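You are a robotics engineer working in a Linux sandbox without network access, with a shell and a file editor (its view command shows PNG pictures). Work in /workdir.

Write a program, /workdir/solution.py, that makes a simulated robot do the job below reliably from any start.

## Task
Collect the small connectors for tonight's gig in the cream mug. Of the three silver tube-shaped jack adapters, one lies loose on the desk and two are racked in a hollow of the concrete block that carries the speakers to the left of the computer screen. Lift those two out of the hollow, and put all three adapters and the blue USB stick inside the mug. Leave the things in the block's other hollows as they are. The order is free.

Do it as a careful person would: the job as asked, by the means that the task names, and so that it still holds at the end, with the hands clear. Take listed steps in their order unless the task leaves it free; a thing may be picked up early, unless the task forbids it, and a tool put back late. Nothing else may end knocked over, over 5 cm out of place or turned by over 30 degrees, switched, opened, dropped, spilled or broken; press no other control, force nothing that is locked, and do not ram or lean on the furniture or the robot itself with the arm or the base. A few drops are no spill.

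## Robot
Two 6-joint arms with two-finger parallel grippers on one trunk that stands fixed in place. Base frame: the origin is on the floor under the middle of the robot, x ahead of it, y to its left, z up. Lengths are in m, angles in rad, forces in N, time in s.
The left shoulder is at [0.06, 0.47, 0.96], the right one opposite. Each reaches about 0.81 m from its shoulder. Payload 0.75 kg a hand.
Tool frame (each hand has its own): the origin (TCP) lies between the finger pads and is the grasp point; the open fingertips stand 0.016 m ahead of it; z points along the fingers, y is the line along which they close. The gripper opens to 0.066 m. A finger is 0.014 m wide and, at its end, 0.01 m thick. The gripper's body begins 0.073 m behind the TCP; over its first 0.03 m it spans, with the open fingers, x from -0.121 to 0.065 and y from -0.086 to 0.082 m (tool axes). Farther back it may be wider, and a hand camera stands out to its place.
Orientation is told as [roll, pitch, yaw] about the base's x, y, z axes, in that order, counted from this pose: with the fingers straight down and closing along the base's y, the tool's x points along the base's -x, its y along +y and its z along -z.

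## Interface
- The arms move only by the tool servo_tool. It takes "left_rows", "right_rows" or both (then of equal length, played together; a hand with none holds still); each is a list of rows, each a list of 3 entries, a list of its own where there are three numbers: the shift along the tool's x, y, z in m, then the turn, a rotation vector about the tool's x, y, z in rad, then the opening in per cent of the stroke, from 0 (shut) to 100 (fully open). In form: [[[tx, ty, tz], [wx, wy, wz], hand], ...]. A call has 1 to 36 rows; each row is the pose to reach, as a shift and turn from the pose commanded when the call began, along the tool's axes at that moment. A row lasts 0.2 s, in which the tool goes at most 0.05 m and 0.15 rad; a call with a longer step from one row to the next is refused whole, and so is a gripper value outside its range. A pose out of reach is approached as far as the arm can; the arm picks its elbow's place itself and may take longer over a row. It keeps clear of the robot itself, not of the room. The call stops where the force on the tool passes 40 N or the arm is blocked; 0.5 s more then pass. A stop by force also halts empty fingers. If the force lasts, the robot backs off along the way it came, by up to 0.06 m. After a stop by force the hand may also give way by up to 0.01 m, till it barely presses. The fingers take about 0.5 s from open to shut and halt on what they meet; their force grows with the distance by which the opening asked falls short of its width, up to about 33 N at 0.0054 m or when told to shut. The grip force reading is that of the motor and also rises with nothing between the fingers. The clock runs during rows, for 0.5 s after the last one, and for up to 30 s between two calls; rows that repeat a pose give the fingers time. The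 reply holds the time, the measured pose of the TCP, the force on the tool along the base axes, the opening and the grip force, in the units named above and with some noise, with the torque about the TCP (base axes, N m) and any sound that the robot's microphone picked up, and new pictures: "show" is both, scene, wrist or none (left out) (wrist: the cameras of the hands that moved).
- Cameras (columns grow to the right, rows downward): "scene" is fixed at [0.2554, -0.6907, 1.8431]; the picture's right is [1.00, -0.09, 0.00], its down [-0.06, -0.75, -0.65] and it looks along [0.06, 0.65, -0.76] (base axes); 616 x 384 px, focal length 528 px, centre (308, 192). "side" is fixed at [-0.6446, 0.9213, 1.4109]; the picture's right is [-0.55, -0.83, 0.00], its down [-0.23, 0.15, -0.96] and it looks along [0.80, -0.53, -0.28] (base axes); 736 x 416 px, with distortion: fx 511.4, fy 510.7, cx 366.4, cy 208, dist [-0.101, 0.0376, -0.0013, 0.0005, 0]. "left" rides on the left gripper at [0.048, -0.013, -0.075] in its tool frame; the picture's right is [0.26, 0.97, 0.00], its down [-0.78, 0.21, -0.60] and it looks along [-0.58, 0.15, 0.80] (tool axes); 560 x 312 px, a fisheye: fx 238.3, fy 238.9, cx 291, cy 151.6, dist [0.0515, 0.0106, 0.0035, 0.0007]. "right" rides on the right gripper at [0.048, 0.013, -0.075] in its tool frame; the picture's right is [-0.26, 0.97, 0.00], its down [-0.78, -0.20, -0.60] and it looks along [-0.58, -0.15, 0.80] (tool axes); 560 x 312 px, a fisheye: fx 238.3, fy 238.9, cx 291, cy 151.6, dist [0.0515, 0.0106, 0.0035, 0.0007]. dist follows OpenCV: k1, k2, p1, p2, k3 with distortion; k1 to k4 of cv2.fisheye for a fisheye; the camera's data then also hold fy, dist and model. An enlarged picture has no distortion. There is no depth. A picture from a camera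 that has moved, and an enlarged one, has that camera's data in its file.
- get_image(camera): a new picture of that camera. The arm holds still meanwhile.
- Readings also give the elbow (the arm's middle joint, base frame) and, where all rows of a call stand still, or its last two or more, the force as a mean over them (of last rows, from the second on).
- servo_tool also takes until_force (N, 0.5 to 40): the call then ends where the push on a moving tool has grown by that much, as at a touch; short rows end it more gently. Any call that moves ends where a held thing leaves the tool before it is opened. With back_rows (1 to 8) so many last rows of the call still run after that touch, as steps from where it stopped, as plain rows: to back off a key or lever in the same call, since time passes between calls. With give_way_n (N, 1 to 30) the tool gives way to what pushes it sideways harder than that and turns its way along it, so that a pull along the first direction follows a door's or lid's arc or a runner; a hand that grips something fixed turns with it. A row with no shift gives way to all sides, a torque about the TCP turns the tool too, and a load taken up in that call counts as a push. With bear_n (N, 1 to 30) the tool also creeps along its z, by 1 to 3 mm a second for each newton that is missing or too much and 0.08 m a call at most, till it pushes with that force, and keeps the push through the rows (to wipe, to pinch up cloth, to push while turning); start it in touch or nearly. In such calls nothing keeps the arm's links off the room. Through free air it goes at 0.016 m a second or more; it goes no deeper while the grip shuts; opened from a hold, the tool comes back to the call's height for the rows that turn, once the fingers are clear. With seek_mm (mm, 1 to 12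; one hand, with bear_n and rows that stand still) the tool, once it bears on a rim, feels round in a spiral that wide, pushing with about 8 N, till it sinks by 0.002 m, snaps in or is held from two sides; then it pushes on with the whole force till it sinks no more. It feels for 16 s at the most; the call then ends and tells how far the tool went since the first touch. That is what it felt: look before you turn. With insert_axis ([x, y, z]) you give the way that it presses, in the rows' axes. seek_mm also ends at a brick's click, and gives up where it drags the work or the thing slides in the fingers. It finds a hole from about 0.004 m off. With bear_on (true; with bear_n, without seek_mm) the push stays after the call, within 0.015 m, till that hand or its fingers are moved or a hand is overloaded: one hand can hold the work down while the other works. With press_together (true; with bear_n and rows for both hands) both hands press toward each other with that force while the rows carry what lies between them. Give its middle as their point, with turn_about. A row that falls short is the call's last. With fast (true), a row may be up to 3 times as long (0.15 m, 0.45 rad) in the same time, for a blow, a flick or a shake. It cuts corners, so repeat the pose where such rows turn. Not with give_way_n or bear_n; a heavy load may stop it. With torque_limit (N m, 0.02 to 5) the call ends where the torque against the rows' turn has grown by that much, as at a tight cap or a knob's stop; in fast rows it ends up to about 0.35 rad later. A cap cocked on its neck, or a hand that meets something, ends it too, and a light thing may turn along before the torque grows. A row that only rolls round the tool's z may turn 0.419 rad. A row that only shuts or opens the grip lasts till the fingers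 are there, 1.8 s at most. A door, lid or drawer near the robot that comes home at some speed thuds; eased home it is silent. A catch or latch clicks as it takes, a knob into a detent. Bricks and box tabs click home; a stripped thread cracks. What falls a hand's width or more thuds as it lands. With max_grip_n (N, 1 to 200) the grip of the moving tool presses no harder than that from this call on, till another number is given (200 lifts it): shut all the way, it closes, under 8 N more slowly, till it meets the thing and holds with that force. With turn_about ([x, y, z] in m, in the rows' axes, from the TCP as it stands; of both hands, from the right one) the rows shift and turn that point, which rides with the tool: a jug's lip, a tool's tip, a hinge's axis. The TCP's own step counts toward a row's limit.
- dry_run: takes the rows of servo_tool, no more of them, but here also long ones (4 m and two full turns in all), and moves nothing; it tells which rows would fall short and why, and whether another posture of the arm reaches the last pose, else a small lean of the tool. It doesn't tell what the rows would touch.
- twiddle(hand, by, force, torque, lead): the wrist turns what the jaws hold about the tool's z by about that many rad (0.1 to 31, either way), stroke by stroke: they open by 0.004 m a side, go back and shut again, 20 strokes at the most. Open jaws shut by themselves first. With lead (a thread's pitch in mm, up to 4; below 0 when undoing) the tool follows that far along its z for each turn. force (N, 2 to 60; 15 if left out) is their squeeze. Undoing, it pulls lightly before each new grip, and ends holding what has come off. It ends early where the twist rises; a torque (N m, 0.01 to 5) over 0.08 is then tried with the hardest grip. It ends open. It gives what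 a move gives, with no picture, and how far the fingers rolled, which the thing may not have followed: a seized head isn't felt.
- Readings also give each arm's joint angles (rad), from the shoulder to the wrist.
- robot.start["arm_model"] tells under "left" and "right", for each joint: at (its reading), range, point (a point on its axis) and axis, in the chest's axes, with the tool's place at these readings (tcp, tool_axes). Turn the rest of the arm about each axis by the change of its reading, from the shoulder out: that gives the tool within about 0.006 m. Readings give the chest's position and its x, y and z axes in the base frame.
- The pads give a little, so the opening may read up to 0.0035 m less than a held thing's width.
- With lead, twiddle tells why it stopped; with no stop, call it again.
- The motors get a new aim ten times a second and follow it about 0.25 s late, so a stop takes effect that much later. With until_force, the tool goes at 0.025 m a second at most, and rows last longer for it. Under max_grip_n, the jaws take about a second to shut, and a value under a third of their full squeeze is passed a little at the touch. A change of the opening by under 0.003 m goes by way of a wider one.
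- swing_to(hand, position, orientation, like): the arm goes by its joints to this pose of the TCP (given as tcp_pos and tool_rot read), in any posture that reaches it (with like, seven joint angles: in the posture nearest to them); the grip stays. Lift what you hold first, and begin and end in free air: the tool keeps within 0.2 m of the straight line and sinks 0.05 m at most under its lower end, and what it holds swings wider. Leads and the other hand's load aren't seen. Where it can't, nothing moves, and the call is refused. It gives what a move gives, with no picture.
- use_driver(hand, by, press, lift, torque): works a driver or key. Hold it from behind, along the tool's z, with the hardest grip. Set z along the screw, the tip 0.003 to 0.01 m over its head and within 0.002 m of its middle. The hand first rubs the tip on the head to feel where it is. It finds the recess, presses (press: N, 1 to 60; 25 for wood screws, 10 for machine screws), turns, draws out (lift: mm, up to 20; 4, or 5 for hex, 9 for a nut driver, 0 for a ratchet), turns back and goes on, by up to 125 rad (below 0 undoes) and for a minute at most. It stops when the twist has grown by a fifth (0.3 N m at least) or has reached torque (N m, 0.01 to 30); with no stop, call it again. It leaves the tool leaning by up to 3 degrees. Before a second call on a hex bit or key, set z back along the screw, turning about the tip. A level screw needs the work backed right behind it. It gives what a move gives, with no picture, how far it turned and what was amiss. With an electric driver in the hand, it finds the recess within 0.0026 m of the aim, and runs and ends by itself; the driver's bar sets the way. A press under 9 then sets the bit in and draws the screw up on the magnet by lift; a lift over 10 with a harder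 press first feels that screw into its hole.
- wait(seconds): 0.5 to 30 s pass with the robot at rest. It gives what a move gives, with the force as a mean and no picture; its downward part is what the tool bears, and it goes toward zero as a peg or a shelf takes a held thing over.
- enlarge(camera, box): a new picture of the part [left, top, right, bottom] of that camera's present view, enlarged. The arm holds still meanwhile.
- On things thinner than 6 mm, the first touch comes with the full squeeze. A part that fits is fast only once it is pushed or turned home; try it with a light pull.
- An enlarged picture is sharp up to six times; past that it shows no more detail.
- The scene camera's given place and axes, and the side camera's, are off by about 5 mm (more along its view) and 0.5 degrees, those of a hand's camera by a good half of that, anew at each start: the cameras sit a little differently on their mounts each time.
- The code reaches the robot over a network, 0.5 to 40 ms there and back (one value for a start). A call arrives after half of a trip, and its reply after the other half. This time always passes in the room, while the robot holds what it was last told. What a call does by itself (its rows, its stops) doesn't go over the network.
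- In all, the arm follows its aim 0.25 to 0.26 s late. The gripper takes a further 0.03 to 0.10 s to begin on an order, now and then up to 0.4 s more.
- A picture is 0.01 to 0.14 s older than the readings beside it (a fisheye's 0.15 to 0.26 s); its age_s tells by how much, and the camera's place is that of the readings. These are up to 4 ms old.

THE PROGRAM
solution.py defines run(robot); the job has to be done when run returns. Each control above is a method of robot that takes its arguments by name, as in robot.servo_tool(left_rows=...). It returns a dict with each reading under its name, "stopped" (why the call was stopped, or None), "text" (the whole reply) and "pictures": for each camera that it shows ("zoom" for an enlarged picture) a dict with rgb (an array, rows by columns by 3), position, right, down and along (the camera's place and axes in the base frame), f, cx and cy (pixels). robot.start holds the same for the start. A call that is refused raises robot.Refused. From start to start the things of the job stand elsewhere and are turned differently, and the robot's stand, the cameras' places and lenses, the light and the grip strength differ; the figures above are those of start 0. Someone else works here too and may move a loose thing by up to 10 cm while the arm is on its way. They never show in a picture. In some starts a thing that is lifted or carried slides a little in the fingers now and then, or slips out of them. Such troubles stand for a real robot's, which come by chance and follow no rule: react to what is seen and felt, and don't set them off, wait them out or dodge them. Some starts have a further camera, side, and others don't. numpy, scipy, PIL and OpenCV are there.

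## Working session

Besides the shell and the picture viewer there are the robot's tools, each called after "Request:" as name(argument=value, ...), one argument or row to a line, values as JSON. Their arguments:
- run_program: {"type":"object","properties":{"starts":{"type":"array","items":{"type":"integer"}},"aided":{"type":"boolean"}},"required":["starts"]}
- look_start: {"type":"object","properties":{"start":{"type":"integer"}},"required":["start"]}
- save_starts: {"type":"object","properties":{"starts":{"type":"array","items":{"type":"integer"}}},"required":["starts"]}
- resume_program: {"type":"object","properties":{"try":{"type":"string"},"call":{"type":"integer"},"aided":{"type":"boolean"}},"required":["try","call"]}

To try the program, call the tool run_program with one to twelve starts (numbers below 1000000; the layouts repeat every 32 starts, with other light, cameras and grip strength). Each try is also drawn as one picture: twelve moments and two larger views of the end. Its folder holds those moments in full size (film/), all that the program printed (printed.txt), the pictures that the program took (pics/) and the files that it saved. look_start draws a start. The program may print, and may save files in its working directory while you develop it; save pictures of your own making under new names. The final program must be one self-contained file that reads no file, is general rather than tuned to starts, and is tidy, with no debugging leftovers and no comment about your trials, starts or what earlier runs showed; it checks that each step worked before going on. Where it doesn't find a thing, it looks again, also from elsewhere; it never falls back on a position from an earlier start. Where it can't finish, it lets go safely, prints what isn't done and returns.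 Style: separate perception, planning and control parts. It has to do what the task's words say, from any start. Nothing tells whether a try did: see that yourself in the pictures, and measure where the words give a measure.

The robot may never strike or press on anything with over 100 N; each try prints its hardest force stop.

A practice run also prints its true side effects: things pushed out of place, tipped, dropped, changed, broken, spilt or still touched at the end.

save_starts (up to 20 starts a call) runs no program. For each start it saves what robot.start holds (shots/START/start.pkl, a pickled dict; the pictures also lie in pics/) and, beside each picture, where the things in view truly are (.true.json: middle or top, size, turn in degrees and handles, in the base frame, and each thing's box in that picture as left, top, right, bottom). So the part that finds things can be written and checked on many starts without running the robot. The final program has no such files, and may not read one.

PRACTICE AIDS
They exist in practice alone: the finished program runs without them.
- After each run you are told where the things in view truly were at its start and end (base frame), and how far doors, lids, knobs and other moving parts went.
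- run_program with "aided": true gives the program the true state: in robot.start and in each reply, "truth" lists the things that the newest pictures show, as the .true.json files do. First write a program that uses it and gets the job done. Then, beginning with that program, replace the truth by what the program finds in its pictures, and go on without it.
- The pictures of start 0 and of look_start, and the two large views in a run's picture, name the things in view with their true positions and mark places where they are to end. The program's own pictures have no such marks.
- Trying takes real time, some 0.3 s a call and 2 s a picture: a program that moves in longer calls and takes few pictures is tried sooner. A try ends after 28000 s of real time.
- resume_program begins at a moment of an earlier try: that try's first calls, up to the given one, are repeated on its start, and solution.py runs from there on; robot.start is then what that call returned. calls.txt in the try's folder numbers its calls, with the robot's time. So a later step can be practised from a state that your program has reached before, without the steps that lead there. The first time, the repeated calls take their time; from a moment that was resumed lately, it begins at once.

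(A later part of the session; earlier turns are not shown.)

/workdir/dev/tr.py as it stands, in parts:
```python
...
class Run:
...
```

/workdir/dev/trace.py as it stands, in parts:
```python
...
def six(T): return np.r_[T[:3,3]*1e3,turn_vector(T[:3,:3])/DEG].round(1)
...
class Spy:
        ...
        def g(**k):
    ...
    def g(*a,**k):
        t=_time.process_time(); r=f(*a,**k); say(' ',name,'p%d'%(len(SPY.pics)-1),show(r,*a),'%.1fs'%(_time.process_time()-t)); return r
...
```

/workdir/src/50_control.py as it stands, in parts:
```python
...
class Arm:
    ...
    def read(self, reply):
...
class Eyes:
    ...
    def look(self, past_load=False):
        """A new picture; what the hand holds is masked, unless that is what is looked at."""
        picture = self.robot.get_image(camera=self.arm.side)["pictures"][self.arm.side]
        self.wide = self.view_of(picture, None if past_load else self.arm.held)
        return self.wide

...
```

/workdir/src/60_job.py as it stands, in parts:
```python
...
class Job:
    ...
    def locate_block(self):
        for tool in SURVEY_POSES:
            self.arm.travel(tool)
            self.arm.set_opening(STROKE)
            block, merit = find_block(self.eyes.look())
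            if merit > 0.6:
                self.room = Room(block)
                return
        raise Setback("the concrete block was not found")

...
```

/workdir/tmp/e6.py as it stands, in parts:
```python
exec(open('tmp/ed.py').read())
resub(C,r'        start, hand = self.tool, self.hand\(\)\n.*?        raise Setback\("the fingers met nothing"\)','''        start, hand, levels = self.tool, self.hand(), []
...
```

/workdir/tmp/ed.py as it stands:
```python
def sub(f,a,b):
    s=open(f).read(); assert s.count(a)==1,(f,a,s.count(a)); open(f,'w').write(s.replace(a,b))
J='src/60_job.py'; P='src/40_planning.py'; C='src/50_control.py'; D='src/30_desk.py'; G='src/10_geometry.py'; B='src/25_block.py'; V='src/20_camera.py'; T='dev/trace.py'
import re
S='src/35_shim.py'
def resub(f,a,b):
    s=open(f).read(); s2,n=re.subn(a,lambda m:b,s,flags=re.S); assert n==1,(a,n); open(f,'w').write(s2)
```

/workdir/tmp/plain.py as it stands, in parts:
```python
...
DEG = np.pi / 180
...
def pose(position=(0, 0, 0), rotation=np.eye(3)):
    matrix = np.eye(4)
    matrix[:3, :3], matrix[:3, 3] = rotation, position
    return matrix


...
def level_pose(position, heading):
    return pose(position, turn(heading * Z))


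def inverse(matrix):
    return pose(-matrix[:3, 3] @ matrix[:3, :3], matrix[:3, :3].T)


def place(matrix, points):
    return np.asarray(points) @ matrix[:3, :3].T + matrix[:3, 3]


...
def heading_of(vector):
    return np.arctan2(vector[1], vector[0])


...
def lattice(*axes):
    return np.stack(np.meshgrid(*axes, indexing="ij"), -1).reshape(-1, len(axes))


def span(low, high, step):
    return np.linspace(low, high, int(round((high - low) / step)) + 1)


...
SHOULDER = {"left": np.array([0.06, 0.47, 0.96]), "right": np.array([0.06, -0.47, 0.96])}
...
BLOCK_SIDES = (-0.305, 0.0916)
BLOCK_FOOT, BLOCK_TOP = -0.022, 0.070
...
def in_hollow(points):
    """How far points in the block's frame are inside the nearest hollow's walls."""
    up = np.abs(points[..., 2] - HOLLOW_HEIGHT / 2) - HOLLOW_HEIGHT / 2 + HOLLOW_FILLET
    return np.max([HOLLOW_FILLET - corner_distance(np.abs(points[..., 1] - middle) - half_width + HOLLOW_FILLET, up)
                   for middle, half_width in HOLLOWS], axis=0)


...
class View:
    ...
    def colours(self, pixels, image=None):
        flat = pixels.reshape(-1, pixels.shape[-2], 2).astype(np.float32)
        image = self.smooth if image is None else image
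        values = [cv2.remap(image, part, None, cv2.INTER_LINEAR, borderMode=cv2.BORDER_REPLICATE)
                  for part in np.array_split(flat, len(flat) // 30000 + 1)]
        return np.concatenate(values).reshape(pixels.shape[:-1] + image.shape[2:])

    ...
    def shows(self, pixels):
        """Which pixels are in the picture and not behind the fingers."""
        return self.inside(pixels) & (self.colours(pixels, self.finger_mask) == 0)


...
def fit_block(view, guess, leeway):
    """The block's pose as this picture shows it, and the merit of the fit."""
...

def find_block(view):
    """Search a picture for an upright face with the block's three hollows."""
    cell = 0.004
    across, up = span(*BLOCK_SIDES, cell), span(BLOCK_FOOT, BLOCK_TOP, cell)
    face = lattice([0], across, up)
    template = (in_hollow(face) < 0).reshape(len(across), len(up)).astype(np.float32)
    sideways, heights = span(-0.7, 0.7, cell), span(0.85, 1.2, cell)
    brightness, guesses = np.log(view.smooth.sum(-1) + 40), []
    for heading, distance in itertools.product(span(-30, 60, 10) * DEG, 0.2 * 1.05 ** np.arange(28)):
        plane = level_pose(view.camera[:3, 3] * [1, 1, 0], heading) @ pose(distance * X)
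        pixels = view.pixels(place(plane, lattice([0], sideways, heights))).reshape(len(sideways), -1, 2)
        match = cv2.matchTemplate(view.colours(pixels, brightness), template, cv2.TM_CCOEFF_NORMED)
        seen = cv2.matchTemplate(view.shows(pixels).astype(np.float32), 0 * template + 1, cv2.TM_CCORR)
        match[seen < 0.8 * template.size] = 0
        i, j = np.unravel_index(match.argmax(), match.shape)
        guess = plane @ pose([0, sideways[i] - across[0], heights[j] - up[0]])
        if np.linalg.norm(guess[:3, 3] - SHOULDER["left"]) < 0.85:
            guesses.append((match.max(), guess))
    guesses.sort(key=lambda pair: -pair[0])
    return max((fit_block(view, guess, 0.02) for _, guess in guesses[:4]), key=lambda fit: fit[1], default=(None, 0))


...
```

```bash
cd /workdir; cat dev/tr.py; cat dev/show.py; cat dev/trace.py; cat runs/065_start297/calls.txt | head -30 | cut -c1-200
```

```text
exec(open('/workdir/dev/load.py').read())
SHAPES={True:STICK,False:ADAPTER,**{x.name:x for x in(STICK,ADAPTER,SHIM)}}
class Run:
    def __init__(s,run):
        s.dir=sorted(glob.glob(f'/workdir/runs/{run}*'))[0]; d=pickle.load(open(s.dir+'/data.pkl','rb')); s.pics=d['pics']; s.log=d['log']
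    def __getitem__(s,i):
        p=s.pics[i]; h=p['held'] and Item(SHAPES[p['held'][0]],p['held'][1])
        v=View(dict(p,rgb=cv2.imdecode(p['rgb'],1)),p['hand'],p['opening'],p['mount'],h); v.p=p; v.block=p['block']; v.mug=p['mug']; return v
    def calls(s,a,b,frame=np.eye(4),point=HEEL,side='left'):
        for i in range(a,b+1):
            n,r=s.log[i-1]
            if 'left_tcp_pos' not in r: continue
            T=inverse(frame)@readpose(r,side)
            print(i,n[:5],'t%.1f'%r['time'],(place(T,point)*1e3).round(1),hd(T),np.round(r[side+'_force']),'op %.1f g %.0f'%(r[side+'_opening']*1e3,r[side+'_gripper_force']))
def hd(T):
    z=T[:3,2]; y=T[:3,1]; h=heading_of(np.cross(y,Z)); f=np.array([np.cos(h),np.sin(h),0])
    return 'h%.0f d%.0f l%.0f'%(h/DEG,np.arctan2(-z[2],z@f)/DEG,np.arcsin(y[2])/DEG)
# show.py RUN "list" [cols w h]: pictures of a run, upright
exec(open('/workdir/dev/tr.py').read())
R=Run(sys.argv[1]); ix=eval(sys.argv[2]) if len(sys.argv)>2 else range(len(R.pics)); a=list(map(int,sys.argv[3:]))+[3,500,300][len(sys.argv[3:]):]
sheet([img(R[i])[::-1,::-1].copy() for i in ix],cols=a[0],size=tuple(a[1:]),tags=list(ix))


import pickle,time as _time
np.set_printoptions(precision=3,suppress=True,linewidth=170)
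def six(T): return np.r_[T[:3,3]*1e3,turn_vector(T[:3,:3])/DEG].round(1)
LOG=[]; CAP=700
def say(*a): LOG.append(('%d '%len(SPY.log))+' '.join(map(str,a)))
class Spy:
    def __init__(s,robot):
        s.r=robot; s.start=robot.start; s.Refused=robot.Refused; s.pics=[]; s.log=[]; s.rd=robot.start; s.now=[t for t in robot.start.get('truth',[]) if t['name'] in('jack adapter','usb stick','mug')]
    def __getattr__(s,name):
        f=getattr(s.r,name)
        def g(**k):
            if len(s.log)>CAP: raise SystemExit('cap')
            r=f(**k); rest={a:b for a,b in r.items() if a not in('pictures','text')}
            if 'truth' in rest: s.now=rest['truth']=[t for t in rest['truth'] if t['name'] in('jack adapter','usb stick','mug','wooden shim','leather pick pouch')]
            s.log.append((name,rest))
            if "left_tcp_pos" in rest: s.rd=rest
            if r.get('stopped'): say('STOP',r['stopped'],r['text'][:0])
            if 'sound' in r['text'] or 'hear' in r['text']: say('SOUND',[l for l in r['text'].split('\n') if 'sound' in l or 'hear' in l])
            for c,p in (r.get('pictures') or {}).items():
                E=JOB.helper if k.get('camera')=='right' or c=='right' else JOB.eyes
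                s.pics.append(dict(p,rgb=cv2.imencode('.png',np.asarray(p['rgb']))[1],call=len(s.log),truth=s.now,hand=E.arm.tool,opening=E.arm.opening,mount=E.mount,side=E.arm.side,
                   held=E.arm.held and (E.arm.held.shape.name,E.arm.held.pose),block=JOB.room and JOB.room.block,mug=JOB.room and JOB.room.mug,tag=STACK[-1] if STACK else ''))
            return r
        return g
STACK=[]
def _wrap(name,show):
    f=globals()[name]
    def g(*a,**k):
        t=_time.process_time(); r=f(*a,**k); say(' ',name,'p%d'%(len(SPY.pics)-1),show(r,*a),'%.1fs'%(_time.process_time()-t)); return r
    globals()[name]=g
def mm(p): return (np.asarray(p)*1e3).round(1)
def hd(T):
    z=T[:3,2]; y=T[:3,1]; h=heading_of(np.cross(y,Z)); f=np.array([np.cos(h),np.sin(h),0])
    return 'h%.0f d%.0f l%.0f'%(h/DEG,np.arctan2(-z[2],z@f)/DEG,np.arcsin(y[2])/DEG)
def truth(): return ' '.join('%s%s y%d t%d'%(t['name'][0],mm(t['centre']).round().astype(int),t['yaw'],t['tilt']) for t in SPY.now)
_wrap('find_mount',lambda r,*a:(six(r[0]),round(r[1],2)))
_wrap('find_block',lambda r,*a:(six(r[0]) if r[0] is not None else None,round(r[1],2)))
_wrap('find_mug',lambda r,*a:(mm(r[0][:3,3]) if r[0] is not None else None,round(float(r[1]),2)))
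_wrap('with_handle',lambda r,*a:'%.0f'%(heading_of(r[:3,0])/DEG))
_wrap('find_barrel_faces',lambda r,*a:' '.join('%.2f%s'%(m,mm(p)) for m,p in r)+' '+truth())
_wrap('find_again',lambda r,*a:'%.2f%s h%.0f'%(r[0],mm(r[1].middle()),heading_of(r[1].pose[:3,0])/DEG) if r[1] else None)
_fc=find_connectors
_wrap('find_connectors',lambda r,*a:' '.join('%.2f%s h%.0f'%(m,mm(c.middle()),heading_of(c.pose[:3,0])/DEG) for m,c in r if m>.15))
_wrap('plan_desk_grasp',lambda r,*a:'%s tip %s op %.0f gap %.0f'%(hd(r.tool),mm(place(r.tool,TIP)),r.opening*1e3,r.gap*1e3))
_wrap('plan_barrel_grasp',lambda r,*a:r and '%s heel %s op %.0f gap %.1f'%(hd(r.tool),mm(place(r.tool,HEEL)),r.opening*1e3,r.gap*1e3))
_wrap('plan_stroke',lambda r,room,held,*a:[(hd(T),mm(place(T,held.at(0))),'slope %.1f'%(np.arcsin((T@held.pose)[2,0])/DEG)) for T in r])
def hp(S): return '%s h%.1f p%.1f r%.1f'%(mm(S[:3,3]),heading_of(S[:3,0])/DEG,np.arcsin(S[2,0])/DEG,np.arcsin(S[2,1])/DEG)
_wrap('follow_shim',lambda r,*a:'%.2f'%r[1])
_wrap('find_shim',lambda r,*a:'%s %.2f'%(hp(r[0]),r[1]))
_wrap('plan_rake',lambda r,S,H:(r and '%s %.3f way %s'%(hd(r[0]),stretch(r[0]),mm(r[1])),'hold %.3f'%stretch(S@SHIM_HOLDS['right'])))
_wrap('plan_shim_grip',lambda r,S:'%s %.3f'%(hd(r),stretch(S@r)))
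_wrap('plan_shim_return',lambda r,*a:hp(r))
_wrap('plan_release',lambda r,room,hand,held,*a:'%s mid %s'%(hd(r),mm(place(r,held.middle()))))
_fc2=find_connectors
def find_connectors(*a,**k): return (_fc if len(a)>5 else _fc2)(*a,**k)
def _method(cls,name,show=None):
    f=getattr(cls,name)
    def g(self,*a,**k):
        if not show: say(name,*[x.name for x in a if isinstance(x,Shape)]); STACK.append(name)
        try: r=f(self,*a,**k)
        except Exception as e:
            if not hasattr(e,'said'): e.said=1; say('EXC in',name,repr(e))
            raise
        finally:
            if not show: STACK.pop()
        if show: say(' ',name,'p%d'%(len(SPY.pics)-1),show(self,r,*a))
        return r
    setattr(cls,name,g)
for _n in('calibrate','locate_block','fetch_racked','fetch_loose','deliver','take_barrel','take_shim','pass_shim','lay_shim_back','pull_forward','search','look_into_hollow','put_down'): _method(Job,_n)
_method(Job,'steer',lambda s,r,T,*a:'heel %s miss %s F %s'%(mm(place(s.in_block_frame(),HEEL)),mm(place(s.in_block_frame(),HEEL)-place(T,HEEL)),np.round(SPY.rd['left_force'])))
_method(Job,'grip',lambda s,r,*a:'op %.1f held %s %s'%(s.arm.opening*1e3,six(s.arm.held.pose),truth()))
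_method(Job,'sight_mug',lambda s,r,*a:'mug %s held mid %s %s'%(mm(s.room.mug[:3,3]),mm(place(s.arm.tool,s.arm.held.middle())-s.room.mug[:3,3]),truth()))
_method(Arm,'touch_down',lambda s,r,*a:'%.1f F %s'%(r*1e3,np.round(SPY.rd[s.side+'_force'])))
_method(Job,'sight_shim',lambda s,r,e,*a:'%s | in hand %s'%(hp(r),six(inverse(r)@e.arm.tool@inverse(SHIM_HOLDS[e.arm.side]))))
_method(Job,'sight_held_shim',lambda s,r:str(six(s.arm.held.pose)))
_method(Job,'grip_shim',lambda s,r,a:'op %.1f %s'%(a.opening*1e3,truth()))
def run(robot):
    global SPY,JOB
    SPY=Spy(robot); JOB=Job(SPY)
    try: JOB.run()
    finally:
        open('trace.txt','w').write('\n'.join(LOG)+'\n'); pickle.dump(dict(pics=SPY.pics,log=SPY.log),open('data.pkl','wb'))
        print('calls',len(SPY.log),'pics',len(SPY.pics),'cpu',round(_time.process_time()))
1 0.8 s swing_to
2 1.6 s swing_to
3 9.3 s servo_tool
4 11.1 s servo_tool
5 18.8 s servo_tool
6 21.0 s servo_tool
7 22.1 s servo_tool
8 22.1 s get_image
9 22.2 s enlarge
10 23.6 s servo_tool
11 23.6 s enlarge
12 29.7 s servo_tool
13 31.0 s servo_tool
14 31.1 s get_image
15 44.6 s servo_tool
16 45.5 s servo_tool
17 47.0 s servo_tool
18 48.5 s servo_tool
19 49.7 s servo_tool
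20 49.7 s get_image
21 54.8 s servo_tool
22 56.3 s servo_tool
23 56.3 s get_image
24 61.1 s servo_tool
25 62.2 s servo_tool
26 62.3 s get_image
27 69.4 s servo_tool
28 70.5 s servo_tool
29 70.5 s get_image
30 77.9 s servo_tool
```

View /workdir/runs/065_start297/pics/017_left.png

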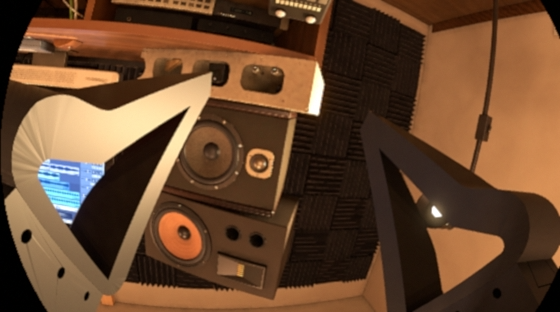

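```bash
cd /workdir; grep -h "find_block" runs/*/trace.txt | awk '{print}' | sed 's/.*find_block//' | awk -F'[()]' '{print $0}' | tail -130 | grep -o "(0\.[0-9]*)\|(1\.[0-9]*)" | sort | uniq -c
```

```text
      2 (0.52)
      2 (0.54)
      1 (0.55)
      1 (0.56)
      2 (0.57)
      1 (0.59)
      1 (0.61)
      1 (0.81)
      1 (0.89)
      4 (0.9)
      5 (0.91)
      4 (0.92)
     10 (0.93)
      6 (0.94)
     11 (0.95)
     12 (0.96)
      9 (0.97)
      9 (0.98)
     10 (0.99)
      3 (1.0)
```

```bash
cd /workdir; for f in runs/*/trace.txt; do n=$(grep -c find_block $f); if [ $n -gt 1 ] || grep find_block $f | grep -q "(0\.[0-8][0-9]*))"; then echo $f; grep find_block $f | head -4; fi; done; cat src/40_planning.py
```

```text
runs/033_start1/trace.txt
14   find_block p3 (array([831.1,  81.2, 908.1,   0.8,  -1.4,  19. ]), np.float64(0.57)) 6.9s
17   find_block p4 (array([ 701.2,  260.7, 1016.4,   -3.4,   -1.5,   29.9]), np.float64(0.93)) 6.7s
runs/033_start16/trace.txt
13   find_block p3 (array([676.4, 640.7, 988.2,   2.4,  -3.6,  30.6]), np.float64(0.81)) 6.6s
runs/034_start1/trace.txt
14   find_block p3 (array([810.3, 304.2, 895.6,  -0.1,  -0.3,  17.5]), np.float64(0.54)) 7.1s
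17   find_block p4 (array([ 699.4,  260.3, 1016.8,   -3.7,   -1.4,   30. ]), np.float64(0.92)) 7.7s
runs/043_start225/trace.txt
14   find_block p3 (array([835.6,  84.6, 904.4,   0.6,  -1.7,  19.1]), np.float64(0.57)) 7.1s
17   find_block p4 (array([804.2, 315.3, 900.4,   0.5,   0.8,  19.5]), np.float64(0.54)) 6.5s
21   find_block p5 (array([ 681.2,  265. , 1011.2,   -4.3,   -3. ,   30.6]), np.float64(0.93)) 5.8s
runs/045_start230/trace.txt
14   find_block p3 (array([801.5, 133.9, 926.2,   0.1,  -1.4,   8.3]), np.float64(0.59)) 6.1s
17   find_block p4 (array([ 700.6,  255.2, 1014.4,   -0.5,   -2.3,   28.5]), np.float64(0.96)) 6.0s
runs/045_start257/trace.txt
13   find_block p3 (array([808.6, 280.5, 897. ,   0.1,  -0.9,  18.2]), np.float64(0.55)) 6.1s
16   find_block p4 (array([ 697.3,  262.5, 1017.1,   -3.5,   -1.4,   30.3]), np.float64(0.97)) 6.2s
runs/045_start289/trace.txt
14   find_block p3 (array([801.8, 290.6, 898.1,   0.1,  -0.9,  18.6]), np.float64(0.52)) 5.9s
17   find_block p4 (array([ 696.6,  264.5, 1017.4,   -3.4,   -1.7,   30.5]), np.float64(0.96)) 5.7s
runs/055_start1/trace.txt
14   find_block p3 (array([805.8, 287.4, 897.5,   0.1,  -0.5,  17.4]), np.float64(0.52)) 5.8s
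17   find_block p4 (array([ 703.8,  258.1, 1016.5,   -3.4,   -1.4,   29.6]), np.float64(0.95)) 5.9s
runs/056_start9/trace.txt
14   find_block p3 (array([ 686.8,  288.3, 1011.1,   -2.7,   -3.1,   27.3]), np.float64(0.89)) 5.8s
runs/065_start294/trace.txt
14   find_block p3 (array([837.5,  90.6, 917. ,   0.4,  -2. ,   8.1]), np.float64(0.56)) 5.8s
17   find_block p4 (array([ 693.8,  254.9, 1013.5,   -0.2,   -2.8,   28.5]), np.float64(0.98)) 6.0s
runs/065_start297/trace.txt
14   find_block p3 (array([840. , 119.6, 895.5,   0. ,  -3. ,   8.4]), np.float64(0.61)) 5.6s


# =============================================================================
# Planning
# =============================================================================

class Setback(Exception):
    """A step did not work, but may when it is tried again."""


class Room:
    """The workplace as last seen: the block with the furniture round it, the desk and the mug."""

    def __init__(self, block):
        self.block, self.mug = block, None

    @property
    def frame(self):
        return level_pose(self.block[:3, 3], heading_of(self.block[:3, 0]) - BLOCK_SKEW)

    @property
    def desk(self):
        """The desk's level, as the block and the mug tell it."""
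        return np.mean([self.block[2, 3] + DESK_LEVEL] + ([] if self.mug is None else [self.mug[2, 3]]))

    def spot(self, ahead, left):
        return np.r_[place(self.frame, (ahead, left, 0))[:2], self.desk]

    def from_furniture(self, points, pieces=FURNITURE):
        local = place(inverse(self.frame), points)
        return np.min([box_distance(local @ turn(skew * Z), *corners) for skew, *corners in pieces], axis=0)

    def from_mug(self, points):
        if self.mug is None:
            return np.ones(points.shape[:-1])
        local = place(inverse(self.mug), points)
        body = corner_distance(np.linalg.norm(local[..., :2], axis=-1) - MUG_RADIUS, local[..., 2] - MUG_HEIGHT)
        return np.minimum(body, box_distance(local, *HANDLE_BOX))

    def near_clearance(self, points):
        """The gap to the mug, or to the furniture, whose place is known less well."""
        return min(self.from_mug(points).min(), self.from_furniture(points).min() - 0.012)

    def travel_clearance(self, points):
        """The gap to the furniture and to a mug that may stand anywhere on the desk."""
        return min(points[:, 2].min() - self.desk - MUG_HEIGHT, self.from_furniture(points).min())

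    def in_sight(self, camera, points):
        lines = np.linspace(points, camera, 30)
        return min(self.from_mug(lines).min(), self.from_furniture(lines).min()) > 0

    def on_desk(self, point):
        """Whether a point is well within the desk's edges, which look much like an adapter."""
        ahead, left, _ = place(inverse(self.frame), point)
        return ahead > DESK_CORNER[0] + 0.025 and left < DESK_CORNER[1] - 0.015


# --- reach and routes --------------------------------------------------------

EASY_LOW = np.array([-2.8, -1.6, 0.72, -2.9, 0.2, -2.9])      # joint angles that leave room for corrections
EASY_HIGH = np.array([2.8, 1.15, 2.9, 2.9, 2.05, 2.9])
DETOURS = ((0, 0), (0.1, 0), (0.2, 0), (0.2, 0.2), (0.35, 0.1), (0.35, 0.35), (0.5, 0), (0.5, 0.3))   # shoulder up, elbow in


def within_reach(tool, side="left"):
    joints = joint_angles(tool, side)
    return joints is not None and (joints > EASY_LOW).all() and (joints < EASY_HIGH).all()


def strain(*tools):
    """A cost for a stretched arm, whose friction reads as a force on the hand."""
    return (max(1.0 - min(joint_angles(tool)[2] for tool in tools), 0) / 0.2) ** 2


def arm_cloud(joints, hand, side="left"):
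    """Points of the forearm and of a hand, given in its tool frame."""
    elbow, wrist, tool = arm_points(joints, side)
    return np.vstack([place(tool, hand), around(np.linspace(wrist, elbow, 6), 0.04)])


def cloud_at(tool, hand, side="left"):
    return arm_cloud(joint_angles(tool, side), hand, side)


def backed(tool, distance):
    return tool @ pose(-distance * Z)


def lowest(tool, points):
    return place(tool, points)[:, 2].min()


def backed_up_to(tool, hand, level):
    """The pose drawn back along the fingers until all of the hand is above a level."""
    return backed(tool, max(level - lowest(tool, hand), 0) / -tool[2, 2])


def joint_line(start, end):
    """Joint angles from start to end, close enough for one row each."""
    count = int(np.abs(end - start) @ [0.5, 0.4, 0.35, 0.2, 0.2, 0.15] / 0.05) + 3
    return np.linspace(start, end, count + 1)


def plan_route(room, start, goal, hand, side="left"):
    """Joint angles from start to goal, with as small a detour as keeps the arm clear."""
    line = joint_line(start, goal)
    arch = np.sin(np.linspace(0, np.pi, len(line)))
    routes = []
    for up, inward in DETOURS:
        route = line + np.outer(arch, [0, -up, inward, 0, 0, 0])
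        gaps = np.array([room.travel_clearance(arm_cloud(joints, hand, side)) for joints in route])
        spare = (gaps - np.linspace(*np.minimum(gaps[[0, -1]], 0.035), len(line))).min()
        if spare > -0.004:
            return route
        routes.append((spare, route))
    spare, route = max(routes, key=lambda pair: pair[0])
    if spare < -0.02:
        raise Setback("there is no free route")
    return route


def plan_view(room, spot, round_by=0.0, side="left"):
    """A hand pose from which the camera looks steeply down on a spot; round_by turns it round the spot."""
    hand, towards = hand_points(STROKE), heading_of(spot - SHOULDER[side]) + round_by
    options = lattice(span(-75, 75, 15) * DEG, span(30, 100, 10) * DEG, (0.24, 0.3))
    for swing, dip, distance in sorted(options, key=lambda o: 0.5 * abs(o[0]) + abs(o[1] - 90 * DEG) + o[2]):
        axes = pointing(towards + swing, dip)
        tool = pose(spot - distance * axes @ FREE_SIGHT, axes) @ pose(-CAMERA)
        if (within_reach(tool, side) and room.travel_clearance(cloud_at(tool, hand, side)) > 0.03
                and room.from_furniture(np.linspace(place(tool, CAMERA), spot, 20)[:-3]).min() > 0):
            return tool
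    return None


# --- on the desk -------------------------------------------------------------

TRAVEL_HEIGHT = MUG_HEIGHT + 0.03


@dataclasses.dataclass
class Grasp:
    """The hand's pose in the frame of a connector or of the block, its opening and the room it has."""
    tool: np.ndarray
    opening: float
    gap: float


def stand_off(tool, hand):
    """Where the approach to a grasp on the desk begins."""
    return backed_up_to(tool, hand, lowest(tool, hand) + TRAVEL_HEIGHT)


def approach_gap(room, tool, hand, least=-np.inf):
    """The narrowest gap on the approach to a grasp; the check ends at the first one under least."""
    gap = np.inf
    for step in straight_line(tool, stand_off(tool, hand), 0.025, first=True):
        gap = min(gap, room.near_clearance(cloud_at(step, hand)) if within_reach(step) else -1)
        if gap <= least:
            break
    return gap


@functools.cache
def grasp_options(shape):
    """Ways to take a lying connector: cost, hand's axes, place along it and opening, best first.

    A skewed grasp turns the connector as the fingers close; in a leaning one a finger stands
    higher; one by the ends is only good for moving it to a place with more room.
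    """
    across = lattice(span(-45, 45, 15) * DEG, shape.grips, (0.018, 0.01))
    skew, grip, play = across.T
    holds = np.column_stack([1.5 * np.abs(skew) + 3 * skew ** 2 + 30 * np.abs(grip - grip[0]) + 40 * (play[0] - play),
                             skew, grip, np.round(shape.width / np.cos(skew) + 0.012 * np.abs(np.tan(skew)) + play, 3)])
    holds = np.vstack([holds, (3.5, np.pi / 2, shape.length / 2, STROKE)])
    hold, back, dip, lean = lattice(range(len(holds)), (0, np.pi), span(60, 130, 5) * DEG, span(-20, 20, 4) * DEG).T
    costs, skew, grip, opening = holds[hold.astype(int)].T
    axes = turn(np.outer(skew, Z)) @ turn(np.outer(lean, X)) @ turn(np.outer(back, Z)) @ turn(np.outer(np.pi / 2 + dip, Y))
    width = np.where(opening < STROKE, shape.width, shape.length)
    costs = (costs + 0.7 * np.arccos(-(axes @ unit(TIP - CAMERA))[:, 2]) ** 2 + 0.3 * np.arccos(-axes[:, 2, 2])
             + ((width + 0.01) * lean / (0.35 * shape.height)) ** 2)
    return [(costs[i], axes[i], grip[i], opening[i]) for i in np.argsort(costs)]


def plan_desk_grasp(room, connector):
    """A grasp that is approached along the fingers, as square and as well seen as the room allows."""
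    desk, best, best_cost = connector.ground(), None, np.inf
    for cost, axes, grip, opening in grasp_options(connector.shape):
        if cost >= best_cost:
            break
        hand = hand_points(opening)
        tool = connector.pose @ pose(grip * X, axes) @ pose(-TIP)
        tool = backed(tool, (desk - lowest(tool, fingers(opening))) / -tool[2, 2])
        ends = tool, stand_off(tool, hand)
        if lowest(tool, HAND_BODY) < desk + 0.008 or not all(map(within_reach, ends)):
            continue
        cost += strain(*ends)
        if cost < best_cost:
            least = max(0.016 - 0.007 * np.sqrt(best_cost - cost), 0)
            gap = approach_gap(room, tool, hand, least)
            if gap > least:
                best = Grasp(inverse(connector.pose) @ tool, opening, gap)
                best_cost = cost + (max(0.016 - gap, 0) / 0.007) ** 2
    if best is None:
        raise Setback(f"the hand has no room at the {connector.shape.name}")
    return best


def is_square(shape, opening):
    """Whether fingers that are this far apart hold such a connector across its body."""
    return opening < shape.width + 0.005


def as_held(connector, hand, opening):
    """A lying connector in the tool frame, once the fingers have centred and perhaps squared it."""
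    if not is_square(connector.shape, opening):
        held = connector.seen_from(hand)
        return Item(held.shape, shifted(held.pose, -held.middle()[1] * Y))
    along = unit(np.cross(hand[:3, 1], Z))
    along *= np.sign(along @ connector.pose[:3, 0])
    grip = place(hand, TIP)
    start = grip - along * ((grip - connector.at(0)) @ connector.pose[:3, 0])
    lying = level_pose(np.r_[start[:2], connector.pose[2, 3]], heading_of(along))
    return Item(connector.shape, lying).seen_from(hand)


def plan_put_down(room, tool, hand):
    """Where to bring a held connector down on a free part of the desk, at about its present slant."""
    spots = [room.spot(-0.19, left) for left in (-0.03, -0.13, -0.25)]
    spot = max(spots, key=lambda spot: min(room.from_mug(spot), 0.09))
    dip = np.clip(np.arccos(-tool[2, 0]), 65 * DEG, 110 * DEG)
    sides = [heading_of(spot - SHOULDER["left"]) + swing * DEG for swing in (0, 45, -45, 90, -90)]
    options = [backed_up_to(hand_at(spot, dip, side), hand, room.desk) for side in sides]
    return max(options, key=lambda option: min(approach_gap(room, option, hand), 0.02))


# --- in the mug --------------------------------------------------------------

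RELEASE_PLAY = 0.005
MUG_ROOM = MUG_BORE - 0.0065    # the radius within which hand and connector may go down
MUG_KEEP_FREE = 0.035           # the height that the connectors in the mug may take up


def mug_entries(hand, held, dips, guarded):
    """For each dip, the hand's pose that takes the held connector deepest into a mug, and that depth.

    The pose counts from the mug's foot. Out to the guarded radius, the hand stays over the rim.
    """
    centres = lattice(*[span(-0.03, 0.03, 0.002)] * 2)
    for dip in dips:
        axes = pointing(0, dip)
        points, load = hand @ axes.T, held.points() @ axes.T
        radii = np.linalg.norm(points[:, :2] - centres[:, None], axis=-1)
        rims = np.where((radii > MUG_ROOM) & (radii < guarded), points[:, 2], 1).min(1) - 0.008
        rims = np.minimum(rims, load[:, 2].min() + MUG_HEIGHT - MUG_KEEP_FREE)
        best = np.argmax(rims - 0.05 * np.linalg.norm(centres - load[:, :2].mean(0), axis=1))
        depth = rims[best] - load[:, 2].mean()
        if depth > 0.004:
            yield pose(-np.r_[centres[best], rims[best] - MUG_HEIGHT], axes), depth


def plan_release(room, hand, held, start):
    """The hand's pose for letting go, as a shift from the mug's foot.

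    A far mug is reached only with a flat hand, whose body then sinks beside it.
    """
    towards = heading_of(room.mug[:3, 3] - SHOULDER["left"])
    for dips, guarded in ((span(40, 130, 10), np.inf), (span(20, 160, 5), MUG_RADIUS + 0.02)):
        options = []
        for (entry, depth), swing in itertools.product(mug_entries(hand, held, dips * DEG, guarded), span(-180, 170, 10) * DEG):
            entry = level_pose((0, 0, 0), towards + swing) @ entry
            way = release_way(room.mug, entry, hand)
            if all(map(within_reach, way)):
                body = place(way[-1], HAND_BODY)
                gap = min(room.from_furniture(cloud_at(step, hand)).min() for step in way)
                if gap > 0.012 and room.from_mug(body).min() > 0.007 and body[:, 2].min() > room.desk + 0.025:
                    options.append((-40 * depth + 0.2 * np.abs(joint_angles(way[0]) - start).sum()
                                    + 100 * max(0.03 - gap, 0) + strain(*way), entry))
        if options:
            return min(options, key=lambda option: option[0])[1]
    raise Setback("the hand cannot get into the mug")


def release_way(mug, entry, hand):
    """The poses on the way into the mug: in view of it, just over its rim, and inside."""
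    inside, rim = shifted(entry, mug[:3, 3]), mug[2, 3] + MUG_HEIGHT
    over = shifted(inside, (rim + 0.012 - lowest(inside, hand)) * Z)
    return backed_up_to(over, hand, rim + 0.05), over, inside


# --- in the hollow (poses in the block's frame) ------------------------------

def block_clearance(points):
    """The room that points in the block's frame have at the adapters' hollow.

    A gap in front of the block counts threefold, since nothing has to slide along there.
    """
    inside, before = -box_distance(points, *HOLLOW_ROOM), -3 * points[..., 0]
    both = np.hypot(np.maximum(inside, 0), np.maximum(before, 0))
    return np.where(both > 0, both, np.maximum(inside, before))


def hand_at(spot, dip, yaw=0.0, point=HEEL):
    """The pose that brings a point of the hand, its heel unless told otherwise, to a spot."""
    return pose(spot, pointing(yaw, dip)) @ pose(-point)


AMPLE_GAP = 0.003


def raised(tool, hand):
    """The pose, lifted off the hollow's floor as far as its roof allows."""
    points = place(tool, hand)
    top = points[points[:, 0] > 0, 2].max(initial=0)
    return shifted(tool, np.clip(HOLLOW_ROOM[1][2] - AMPLE_GAP - top, 0, 0.008) * Z)


def best_slant(room, spots, costs, point, opening, dips, best_dip, least_gap, play=lambda yaw: 1, held=None):
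    """Choose a spot for a point of the hand, and a dip and yaw that leave the fingers room.

    play(yaw) is their gap to what lies between them. Gives the cost and the grasp, or None.
    """
    hand = np.vstack([fingers(opening), HAND_BODY[::3]] + ([held.points(0.005)] if held else [])) - point
    best = np.inf, None
    for dip, yaw in lattice(dips, span(-20, 20, 2) * DEG):
        tool = room.block @ hand_at(spots[0], dip, yaw, point)
        if within_reach(tool):
            points = hand @ pointing(yaw, dip).T
            near = points[points[:, 0] + spots[:, 0].max() > -AMPLE_GAP]
            gaps = np.minimum(block_clearance(spots[:, None] + near).min(1, initial=1), play(yaw))
            totals = costs + 600 * np.maximum(AMPLE_GAP - gaps, 0) + 1.5 * abs(yaw) + abs(dip - best_dip) + strain(tool) / 2
            choice = np.where(gaps > least_gap, totals, np.inf).argmin()
            if gaps[choice] > least_gap and totals[choice] < best[0]:
                best = totals[choice], Grasp(hand_at(spots[choice], dip, yaw, point), opening, gaps[choice])
    return best


def plan_barrel_grasp(room, face, least_bite=0.006, least_gap=0.002):
    """The pose from which the fingers sink round the barrel with this face, or None if they cannot get there."""
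    bite, aside = lattice(span(0.012, least_bite, -0.003), span(-0.004, 0.004, 0.001)).T
    spots = np.column_stack([face[0] + bite, face[1] + aside, np.full_like(bite, HOLLOW_FLOOR + AMPLE_GAP)])
    costs = 6000 * (bite.max() - bite) ** 2 + 40 * np.abs(aside)
    options = []
    for opening in (0.024, 0.02, 0.017):
        def play(yaw):
            return (opening - ADAPTER.width) / 2 - np.maximum(np.abs(aside), np.abs(aside - bite * np.tan(yaw)))

        options.append(best_slant(room, spots, costs, HEEL, opening, span(0, 24, 3) * DEG, 18 * DEG, least_gap, play))
    return min(options, key=lambda pair: pair[0])[1]


def first_to_grasp(room, faces):
    """The first of these barrel faces that the fingers can get at, with its grasp; or None, None."""
    for face in faces:
        grasp = plan_barrel_grasp(room, face)
        if grasp:
            return face, grasp
    return None, None


WAY_OUT = np.array([(0.005, -0.016), (-0.125, -0.069)])     # the heel's way past the recorder, over the bare desk


# --- the shim ----------------------------------------------------------------

SHIM_OPENING = 0.04
SHIM_HOLDS = {      # each hand's pose in the shim's frame
    "right": hand_at((0.022, 0, -0.006), 40 * DEG),
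    "left": hand_at((SHIM.length - 0.02, 0, -0.001), 0, np.pi, TIP)}
MEETINGS = [        # the shim's poses for changing hands
    pose((0.33, -0.07, 1.1), turn(heading * DEG * Z) @ turn(-rise * DEG * Y)) for heading, rise in ((90, 6), (100, 0))]
MOST_RAKED = 0.064      # how far the shim's end may come to the front without its middle leaving the shelf
OVERHANG = 0.0105       # how far a barrel may stand over the hollow's edge
PIN_TOP = AXIS_HEIGHT + ADAPTER.plug_width / 2


def stretch(tool):
    """How much farther a pose takes the right wrist from its shoulder than the arm works well."""
    return max(np.linalg.norm(place(tool, -WRIST_TO_TCP * Z) - SHOULDER["right"]) - 0.558, 0)


def plan_rake(shim, home):
    """The shut right hand's pose just behind the shim's end and its way to the front; None if that is of no use."""
    way = min(MOST_RAKED - np.linalg.norm((shim - home)[:2, 3]), 0.032)
    if way < 0.015 or stretch(shim @ SHIM_HOLDS["right"]) < 0.028:
        return None
    starts = [shim @ hand_at((0.02, -0.026, -SHIM.height / 2), dip, yaw)
              for dip, yaw in lattice(span(40, 26, -2), (-75, -60)) * DEG]
    start = min(starts, key=stretch)
    if stretch(start) > 0.036:
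        raise Setback("the shim is out of reach")
    return start, (way + 0.012) * shim[:3, 1] * [1, 1, 0]


def plan_shim_grip(shim):
    """The right hand's pose at the lying shim's end, in its frame. If need be it is skewed; the grip turns the shim."""
    heel = place(SHIM_HOLDS["right"], HEEL) + 0.004 * Z
    grips = [hand_at(heel, 40 * DEG, yaw) for yaw in span(0, -27, -3) * DEG]
    return min(grips, key=lambda grip: max(stretch(shim @ grip), 0.014))


def plan_shim_return(home):
    """The pose for laying the shim back: as near to the one it had as the right hand reaches with ease."""
    nearer = unit((SHOULDER["right"] - home[:3, 3]) * [1, 1, 0])
    middle = SHIM.length / 2 * X
    options = [(np.hypot(angle, 13 * shift), shifted(home @ level_pose(middle, angle) @ pose(-middle), shift * nearer))
               for angle, shift in lattice(span(0, -22, -2) * DEG, span(0, 0.033, 0.003))]
    return min(options, key=lambda option: option[0] + 10 * stretch(option[1] @ SHIM_HOLDS["right"]))[1]


def plan_stroke(room, held, opening, face):
    """The hand's poses with the shim over an adapter, slanting down on its barrel's far edge, and drawn to the front.

    An adapter too close to a wall for the fingers is drawn over the edge of the hollow.
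    """
    tip, beyond = place(held.pose, -SHIM.height / 2 * Z), span(0.014, 0.005, -0.001)
    spots = [face[0] + ADAPTER.body_length, np.clip(face[1], -0.029, 0.029), PIN_TOP] + np.outer(beyond, X)
    costs, pitch = 3 * ((beyond[0] - beyond) / 0.008) ** 2, np.arcsin(-held.pose[0, 0])
    (_, over), (_, down) = (best_slant(room, spots + height * Z, costs, tip, opening, span(0, 26, 1) * DEG,
                                       20 * DEG - pitch, 0.001, held=held) for height in (0.007, 0))
    if over is None or down is None:
        raise Setback("the shim does not reach the adapter")
    goal = 0.006 if plan_barrel_grasp(room, np.r_[0.01, face[1:]]) or face[0] > 0.03 else -OVERHANG
    return over.tool, shifted(down.tool, -0.003 * Z), shifted(down.tool, (goal - face[0], 0, -0.005))
```

```bash
cd /workdir; cat dev/load.py; cat > tmp/fb.py <<'E'
exec(open('/workdir/dev/tr.py').read())
import time
def find_block2(view,top=4,least=0.6):
    cell = 0.004
    across, up = span(*BLOCK_SIDES, cell), span(BLOCK_FOOT, BLOCK_TOP, cell)
    face = lattice([0], across, up)
    template = (in_hollow(face) < 0).reshape(len(across), len(up)).astype(np.float32)
    sideways, heights = span(-0.7, 0.7, cell), span(0.85, 1.2, cell)
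    brightness, guesses = np.log(view.smooth.sum(-1) + 40), []
    for heading, distance in itertools.product(span(-30, 60, 10) * DEG, 0.2 * 1.05 ** np.arange(28)):
        plane = level_pose(view.camera[:3, 3] * [1, 1, 0], heading) @ pose(distance * X)
        pixels = view.pixels(place(plane, lattice([0], sideways, heights))).reshape(len(sideways), -1, 2)
        match = likeness(view.colours(pixels, brightness), view.shows(pixels), template,least)
        i, j = np.unravel_index(match.argmax(), match.shape)
        guess = plane @ pose([0, sideways[i] - across[0], heights[j] - up[0]])
        if np.linalg.norm(guess[:3, 3] - SHOULDER["left"]) < 0.85:
            guesses.append((match.max(), guess))
    guesses.sort(key=lambda pair: -pair[0])
    return [(round(float(m),2),(g[:3,3]*1e3).round(),round(heading_of(g[:3,0])/DEG),round(fit_block(view, g, 0.02)[1],2)) for m, g in guesses[:top]]
def likeness(image, seen, template,least):
    seen=seen.astype(np.float32); image=(image-image.mean())*seen
    def total(a,b): return cv2.matchTemplate(a,b,cv2.TM_CCORR)
    ones=np.ones_like(template)
    count=np.maximum(total(seen,ones),1); mean=total(image,ones)/count; share=total(seen,template)/count
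    spread=(total(image**2,ones)/count-mean**2)*share*(1-share)
    return (total(image,template)/count-mean*share)/np.sqrt(np.maximum(spread,1e-4))*np.minimum(count/template.size/least,1)**2
for run,i in (('065_start297',3),('043_start225',3),('043_start225',4),('045_start289',3),('033_start16',3),('045_start230',3)):
    v=Run(run)[i]; t=time.time(); print(run,i,*find_block2(v,6,.75),round(time.time()-t,1),sep='\n  ')
E
python3 tmp/fb.py
```

```text
import glob,pickle,sys,time,json
sys.path.insert(0,'/workdir/dev'); from sheet import sheet
for _f in sorted(glob.glob('/workdir/src/*.py')): exec(compile(open(_f).read(),_f,'exec'))
np.set_printoptions(precision=4,suppress=True,linewidth=170)
def oldview(p,mount=np.eye(4)): return View(p,pose(p['tcp'],p['R']),p['open'],mount)
def readpose(r,side='left'): return pose(r[side+'_tcp_pos'],Rotation.from_euler('xyz',r[side+'_tool_rot']).as_matrix()@FINGERS_DOWN)
def six(T): return np.r_[T[:3,3]*1e3,turn_vector(T[:3,:3])/DEG].round(1)
def draw(v,curves,k=2,col=(0,255,0),im=None,gamma=1,r=1):
    if im is None: im=cv2.resize((255*(v.rgb/255)**gamma).astype(np.uint8),None,fx=k,fy=k,interpolation=cv2.INTER_CUBIC)
    for u in np.vstack(curves):
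        if np.all(abs(u)<1e4): cv2.circle(im,tuple(np.round((u+.5)*k-.5).astype(int).tolist()),r,col,-1)
    return im
def load(run):
    d=pickle.load(open(glob.glob(f'/workdir/runs/{run}*/data.pkl')[0],'rb')); V=[]
    for p in d['pics']:
        v=View(p,readpose(p['reply']),p['reply']['left_opening'],d['mount']) if p['cam']=='left' else View(p)
        v.tag=p['tag']; v.pic=p; v.zoom=p.get('model') is None; v.truth=p['reply'].get('truth',[]); V.append(v)
    return d,V
def img(v): return v.rgb.astype(np.uint8)
def trueblock(c): return level_pose(np.array([.743,.219,.994])+c+turn(28*DEG*Z)@[-.13,.1069,0],28*DEG)
def truefaces(truth,B0):
    o=[]
    for t in truth:
        if t['name']=='jack adapter' and t['centre'][2]>.95:
            a=np.radians(t['yaw']+90); o.append(np.r_[place(inverse(B0),np.array(t['centre'])-.024*np.array([np.cos(a),np.sin(a),0]))[:2]*1e3,t['yaw']+62].round(1))
    return o
065_start297
  3
  (0.7, array([ 714.,  294., 1013.]), 30, np.float64(0.88))
  (0.7, array([ 759.,  303., 1013.]), 20, np.float64(0.53))
  (0.69, array([ 692.,  290., 1013.]), 30, np.float64(0.85))
  (0.68, array([ 696.,   43., 1025.]), 30, np.float64(0.38))
  (0.67, array([ 787.,  300., 1009.]), 20, np.float64(0.5))
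  (0.66, array([ 739.,  294., 1013.]), 30, np.float64(0.84))
  6.6
043_start225
  3
  (0.61, array([ 752.,    5., 1037.]), 10, np.float64(0.43))
  (0.61, array([ 682.,   33., 1037.]), 20, np.float64(0.35))
  (0.61, array([ 728.,  266., 1013.]), 30, np.float64(0.94))
  (0.61, array([ 661.,   43., 1037.]), 20, np.float64(0.37))
  (0.61, array([ 715.,   37., 1037.]), 30, np.float64(0.33))
  (0.6, array([ 728.,   17., 1037.]), 10, np.float64(0.43))
  7.1
043_start225
  4
  (0.68, array([805., 310., 904.]), 10, np.float64(0.54))
  (0.67, array([ 739.,  250., 1025.]), 30, np.float64(0.98))
  (0.67, array([796., 317., 900.]), 20, np.float64(0.53))
  (0.66, array([779., 314., 912.]), 10, np.float64(0.52))
  (0.66, array([771., 320., 908.]), 20, np.float64(0.52))
  (0.66, array([823., 314., 896.]), 20, np.float64(0.53))
  7.3
045_start289
  3
  (0.62, array([ 750.,    4., 1037.]), 10, np.float64(0.46))
  (0.61, array([ 679.,   32., 1037.]), 20, np.float64(0.36))
  (0.61, array([ 712.,   36., 1037.]), 30, np.float64(0.42))
  (0.61, array([ 726.,   16., 1037.]), 10, np.float64(0.43))
  (0.61, array([ 659.,   42., 1037.]), 20, np.float64(0.36))
  (0.61, array([834., 318., 888.]), 20, np.float64(0.51))
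  7.6
033_start16
  3
  (0.78, array([702., 659., 985.]), 30, np.float64(0.8))
  (0.77, array([689., 649., 985.]), 40, np.float64(0.7))
  (0.75, array([727., 677., 985.]), 30, np.float64(0.81))
  (0.75, array([707., 664., 985.]), 20, np.float64(0.64))
  (0.75, array([677., 644., 989.]), 30, np.float64(0.8))
  (0.75, array([733., 678., 985.]), 20, np.float64(0.63))
  7.7
045_start230
  3
  (0.68, array([ 705.,  248., 1037.]), 30, np.float64(0.95))
  (0.66, array([ 767.,  254., 1033.]), 20, np.float64(0.78))
  (0.65, array([ 682.,  249., 1037.]), 30, np.float64(0.95))
  (0.65, array([ 795.,  252., 1033.]), 20, np.float64(0.55))
  (0.64, array([ 731.,  245., 1033.]), 30, np.float64(0.94))
  (0.61, array([ 749.,  -19., 1037.]), 10, np.float64(0.45))
  6.9
```

```bash
cd /workdir; cat > tmp/e1.py <<'E'
exec(open('tmp/ed.py').read())
sub(B,'''def find_block(view):''','''def likeness(image, seen, template):
    """The correlation of a template of noughts and ones with the seen pixels, at each place in an image."""
    def total(values, weights=np.ones_like(template)):
        return cv2.matchTemplate((values * seen).astype(np.float32), weights, cv2.TM_CCORR)

    image, count = image - image.mean(), np.maximum(total(1), 1)
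    mean, share = total(image) / count, total(1, template) / count
    spread = np.maximum((total(image ** 2) / count - mean ** 2) * share * (1 - share), 1e-4)
    coverage = np.minimum(count / (0.75 * template.size), 1)
    return (total(image, template) / count - mean * share) / np.sqrt(spread) * coverage ** 2


def find_block(view):''')
sub(B,'''        match = cv2.matchTemplate(view.colours(pixels, brightness), template, cv2.TM_CCOEFF_NORMED)
        seen = cv2.matchTemplate(view.shows(pixels).astype(np.float32), 0 * template + 1, cv2.TM_CCORR)
        match[seen < 0.8 * template.size] = 0
''','''        match = likeness(view.colours(pixels, brightness), view.shows(pixels), template)
''')
sub(B,'''    return max((fit_block(view, guess, 0.02) for _, guess in guesses[:4]), key=lambda fit: fit[1], default=(None, 0))
''','''    fits = [fit_block(view, guess, 0.02) for _, guess in guesses[:8]]
    return fit_block(view, max(fits, key=lambda fit: fit[1])[0], 0.02) if fits else (None, 0)
''')
sub(J,'''            block, merit = find_block(self.eyes.look())
            if merit > 0.6:''','''            block, merit = find_block(self.eyes.look())
            if merit > 0.76:''')
E
python3 tmp/e1.py; cat > tmp/fb.py <<'E'
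exec(open('/workdir/dev/tr.py').read())
import time,re
runs=sorted(glob.glob('/workdir/runs/0[3-6]*/trace.txt'))[int(sys.argv[1])::2]
for f in runs:
    t=open(f).read(); ps=[int(x) for x in re.findall(r'find_block p(\d+)',t)]
    if not ps: continue
    name=f.split('/')[3]
    if int(name[:3])<43 and len(ps)<2 and name!='033_start16': continue
    R=Run(name)
    ref=[p['block'] for p in R.pics if p['tag']=='look_into_hollow' and p['block'] is not None]
    for i in ps:
        t0=time.time(); b,m=find_block(R[i]); 
        print(name,i,'%.2f'%m,six(inverse(ref[2])@b) if len(ref)>2 else six(b),'%.1fs'%(time.time()-t0),flush=True)
E
(python3 tmp/fb.py 0 > tmp/fb0.txt & python3 tmp/fb.py 1 > tmp/fb1.txt; wait); cat tmp/fb0.txt tmp/fb1.txt | sort
```

```text
033_start1 3 0.94 [10.7  4.9  9.3 -0.4  0.8  0.6] 8.9s
033_start1 4 0.57 [ 148.3  -14.4 -112.5    2.     3.7  -21. ] 8.5s
033_start16 3 0.82 [-0.2 22.9 -9.1  2.  -4.3  0.8] 8.6s
034_start1 3 0.96 [11.8  4.3  9.7 -0.   0.2  0.3] 8.1s
034_start1 4 0.56 [ 148.   -11.4 -112.3    3.8    1.4  -13.8] 8.1s
043_start208 3 0.90 [-1.1 20.7 -4.6  1.6 -3.   0.2] 8.4s
043_start210 3 0.97 [ -6.6  -2.2 -12.6   1.4   0.1  -0. ] 8.2s
043_start212 3 0.94 [ 5.1 -3.   4.7 -0.2 -0.8 -0.5] 8.7s
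043_start213 3 1.00 [ 3.7  1.4  5.9 -0.3  0.1  0.7] 8.0s
043_start214 3 0.94 [ 4.2  7.  -3.4  0.3 -0.3  0.1] 7.8s
043_start217 3 0.90 [13.5  9.1 -3.4  0.3  0.1 -0.3] 7.5s
043_start219 3 0.94 [  2.1   6.3 -11.1   0.9  -0.6  -0.2] 7.9s
043_start225 3 0.94 [ 8.7  7.5  8.7 -0.1  1.5  0.6] 7.7s
043_start225 4 0.99 [21.9  3.6 13.6  0.8  2.5  0.6] 7.7s
043_start225 5 0.91 [ 5.4 13.  10.2 -0.3 -0.5  1. ] 7.7s
045_start226 3 0.97 [ 3.1  1.1  4.4 -0.2 -0.7 -0. ] 8.4s
045_start228 3 0.93 [ 1.8 -1.7  3.8 -0.4 -0.5  0. ] 8.0s
045_start230 3 0.93 [11.   0.2 18.  -1.4  0.2  0.1] 8.5s
045_start230 4 0.96 [20.5  5.5  3.9  0.9  1.1  0.6] 8.3s
045_start232 3 0.99 [ 0.9 -3.2  5.4 -0.3  0.4  0.1] 7.6s
045_start233 3 0.92 [ 6.4 -3.8  8.5 -0.9 -0.8  0.4] 8.3s
045_start241 3 0.92 [-4.5 -9.7  2.2 -0.4  0.3  0.2] 7.6s
045_start257 3 0.91 [11.4  4.6  9.4 -0.4  2.3  0. ] 7.7s
045_start257 4 0.97 [19.7  3.2 14.4  0.5  1.7  0.7] 7.8s
045_start289 3 0.54 [ 125.1  -30.6 -114.6    4.1    2.5  -11.7] 8.4s
045_start289 4 0.95 [18.2  7.  14.9  0.9  1.2  0.9] 8.6s
055_start0 3 0.97 [ 4.4 -0.6  4.5 -0.6 -0.5 -0.1] 8.6s
055_start1 3 0.93 [12.7  3.   8.9 -0.2  0.6  0. ] 8.4s
055_start1 4 0.58 [ 149.3  -13.3 -113.     3.6    0.   -14. ] 10.1s
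055_start9 3 0.91 [ 8.1 -3.8  8.6 -0.9 -0.5 -0.2] 8.4s
056_start1 3 0.97 [11.5  4.3  8.8 -0.1  0.2  0.3] 9.5s
056_start3 3 0.90 [  0.  -10.8  12.2  -1.4  -0.2  -0. ] 8.2s
056_start9 3 0.89 [ 7.5 -3.9  8.6 -0.9 -0.2  0. ] 9.2s
057_start1 3 0.90 [ 9.7  4.4  9.8 -0.  -0.5  0.7] 8.2s
057_start3 3 0.96 [ -0.9 -10.2  13.6  -1.3  -0.3   0.2] 9.3s
065_start294 3 0.95 [10.1 -1.  16.9 -1.4  1.5 -0.1] 8.8s
065_start294 4 0.98 [16.9  6.7  3.6  0.9  0.7  0.6] 9.4s
065_start295 3 0.97 [ -3.8   1.3 -10.4   1.4  -0.1   0. ] 9.3s
065_start296 3 0.93 [ 0.6 -2.4  6.1 -0.2  0.6  0.2] 8.9s
065_start297 3 0.86 [ 684.7  288.6 1009.5   -3.4   -1.6   27. ] 9.2s
065_start298 3 0.93 [11.   2.8  7.7 -0.9 -1.  -0.2] 9.1s
065_start299 3 0.98 [-1.1  0.5 -3.1  0.4  0.2 -0.1] 8.9s
065_start300 3 0.95 [ -1.   -0.3 -16.4   1.2  -0.9  -0.6] 9.2s
065_start301 3 0.92 [ 4.1 -2.6  2.2 -0.4 -1.3 -0.1] 8.7s
065_start302 3 0.97 [12.6 12.1 -2.5  0.4 -0.2 -0.1] 9.1s
065_start303 3 0.96 [ 0.6 -0.3 -2.1  0.4  0.2 -0. ] 8.5s
```

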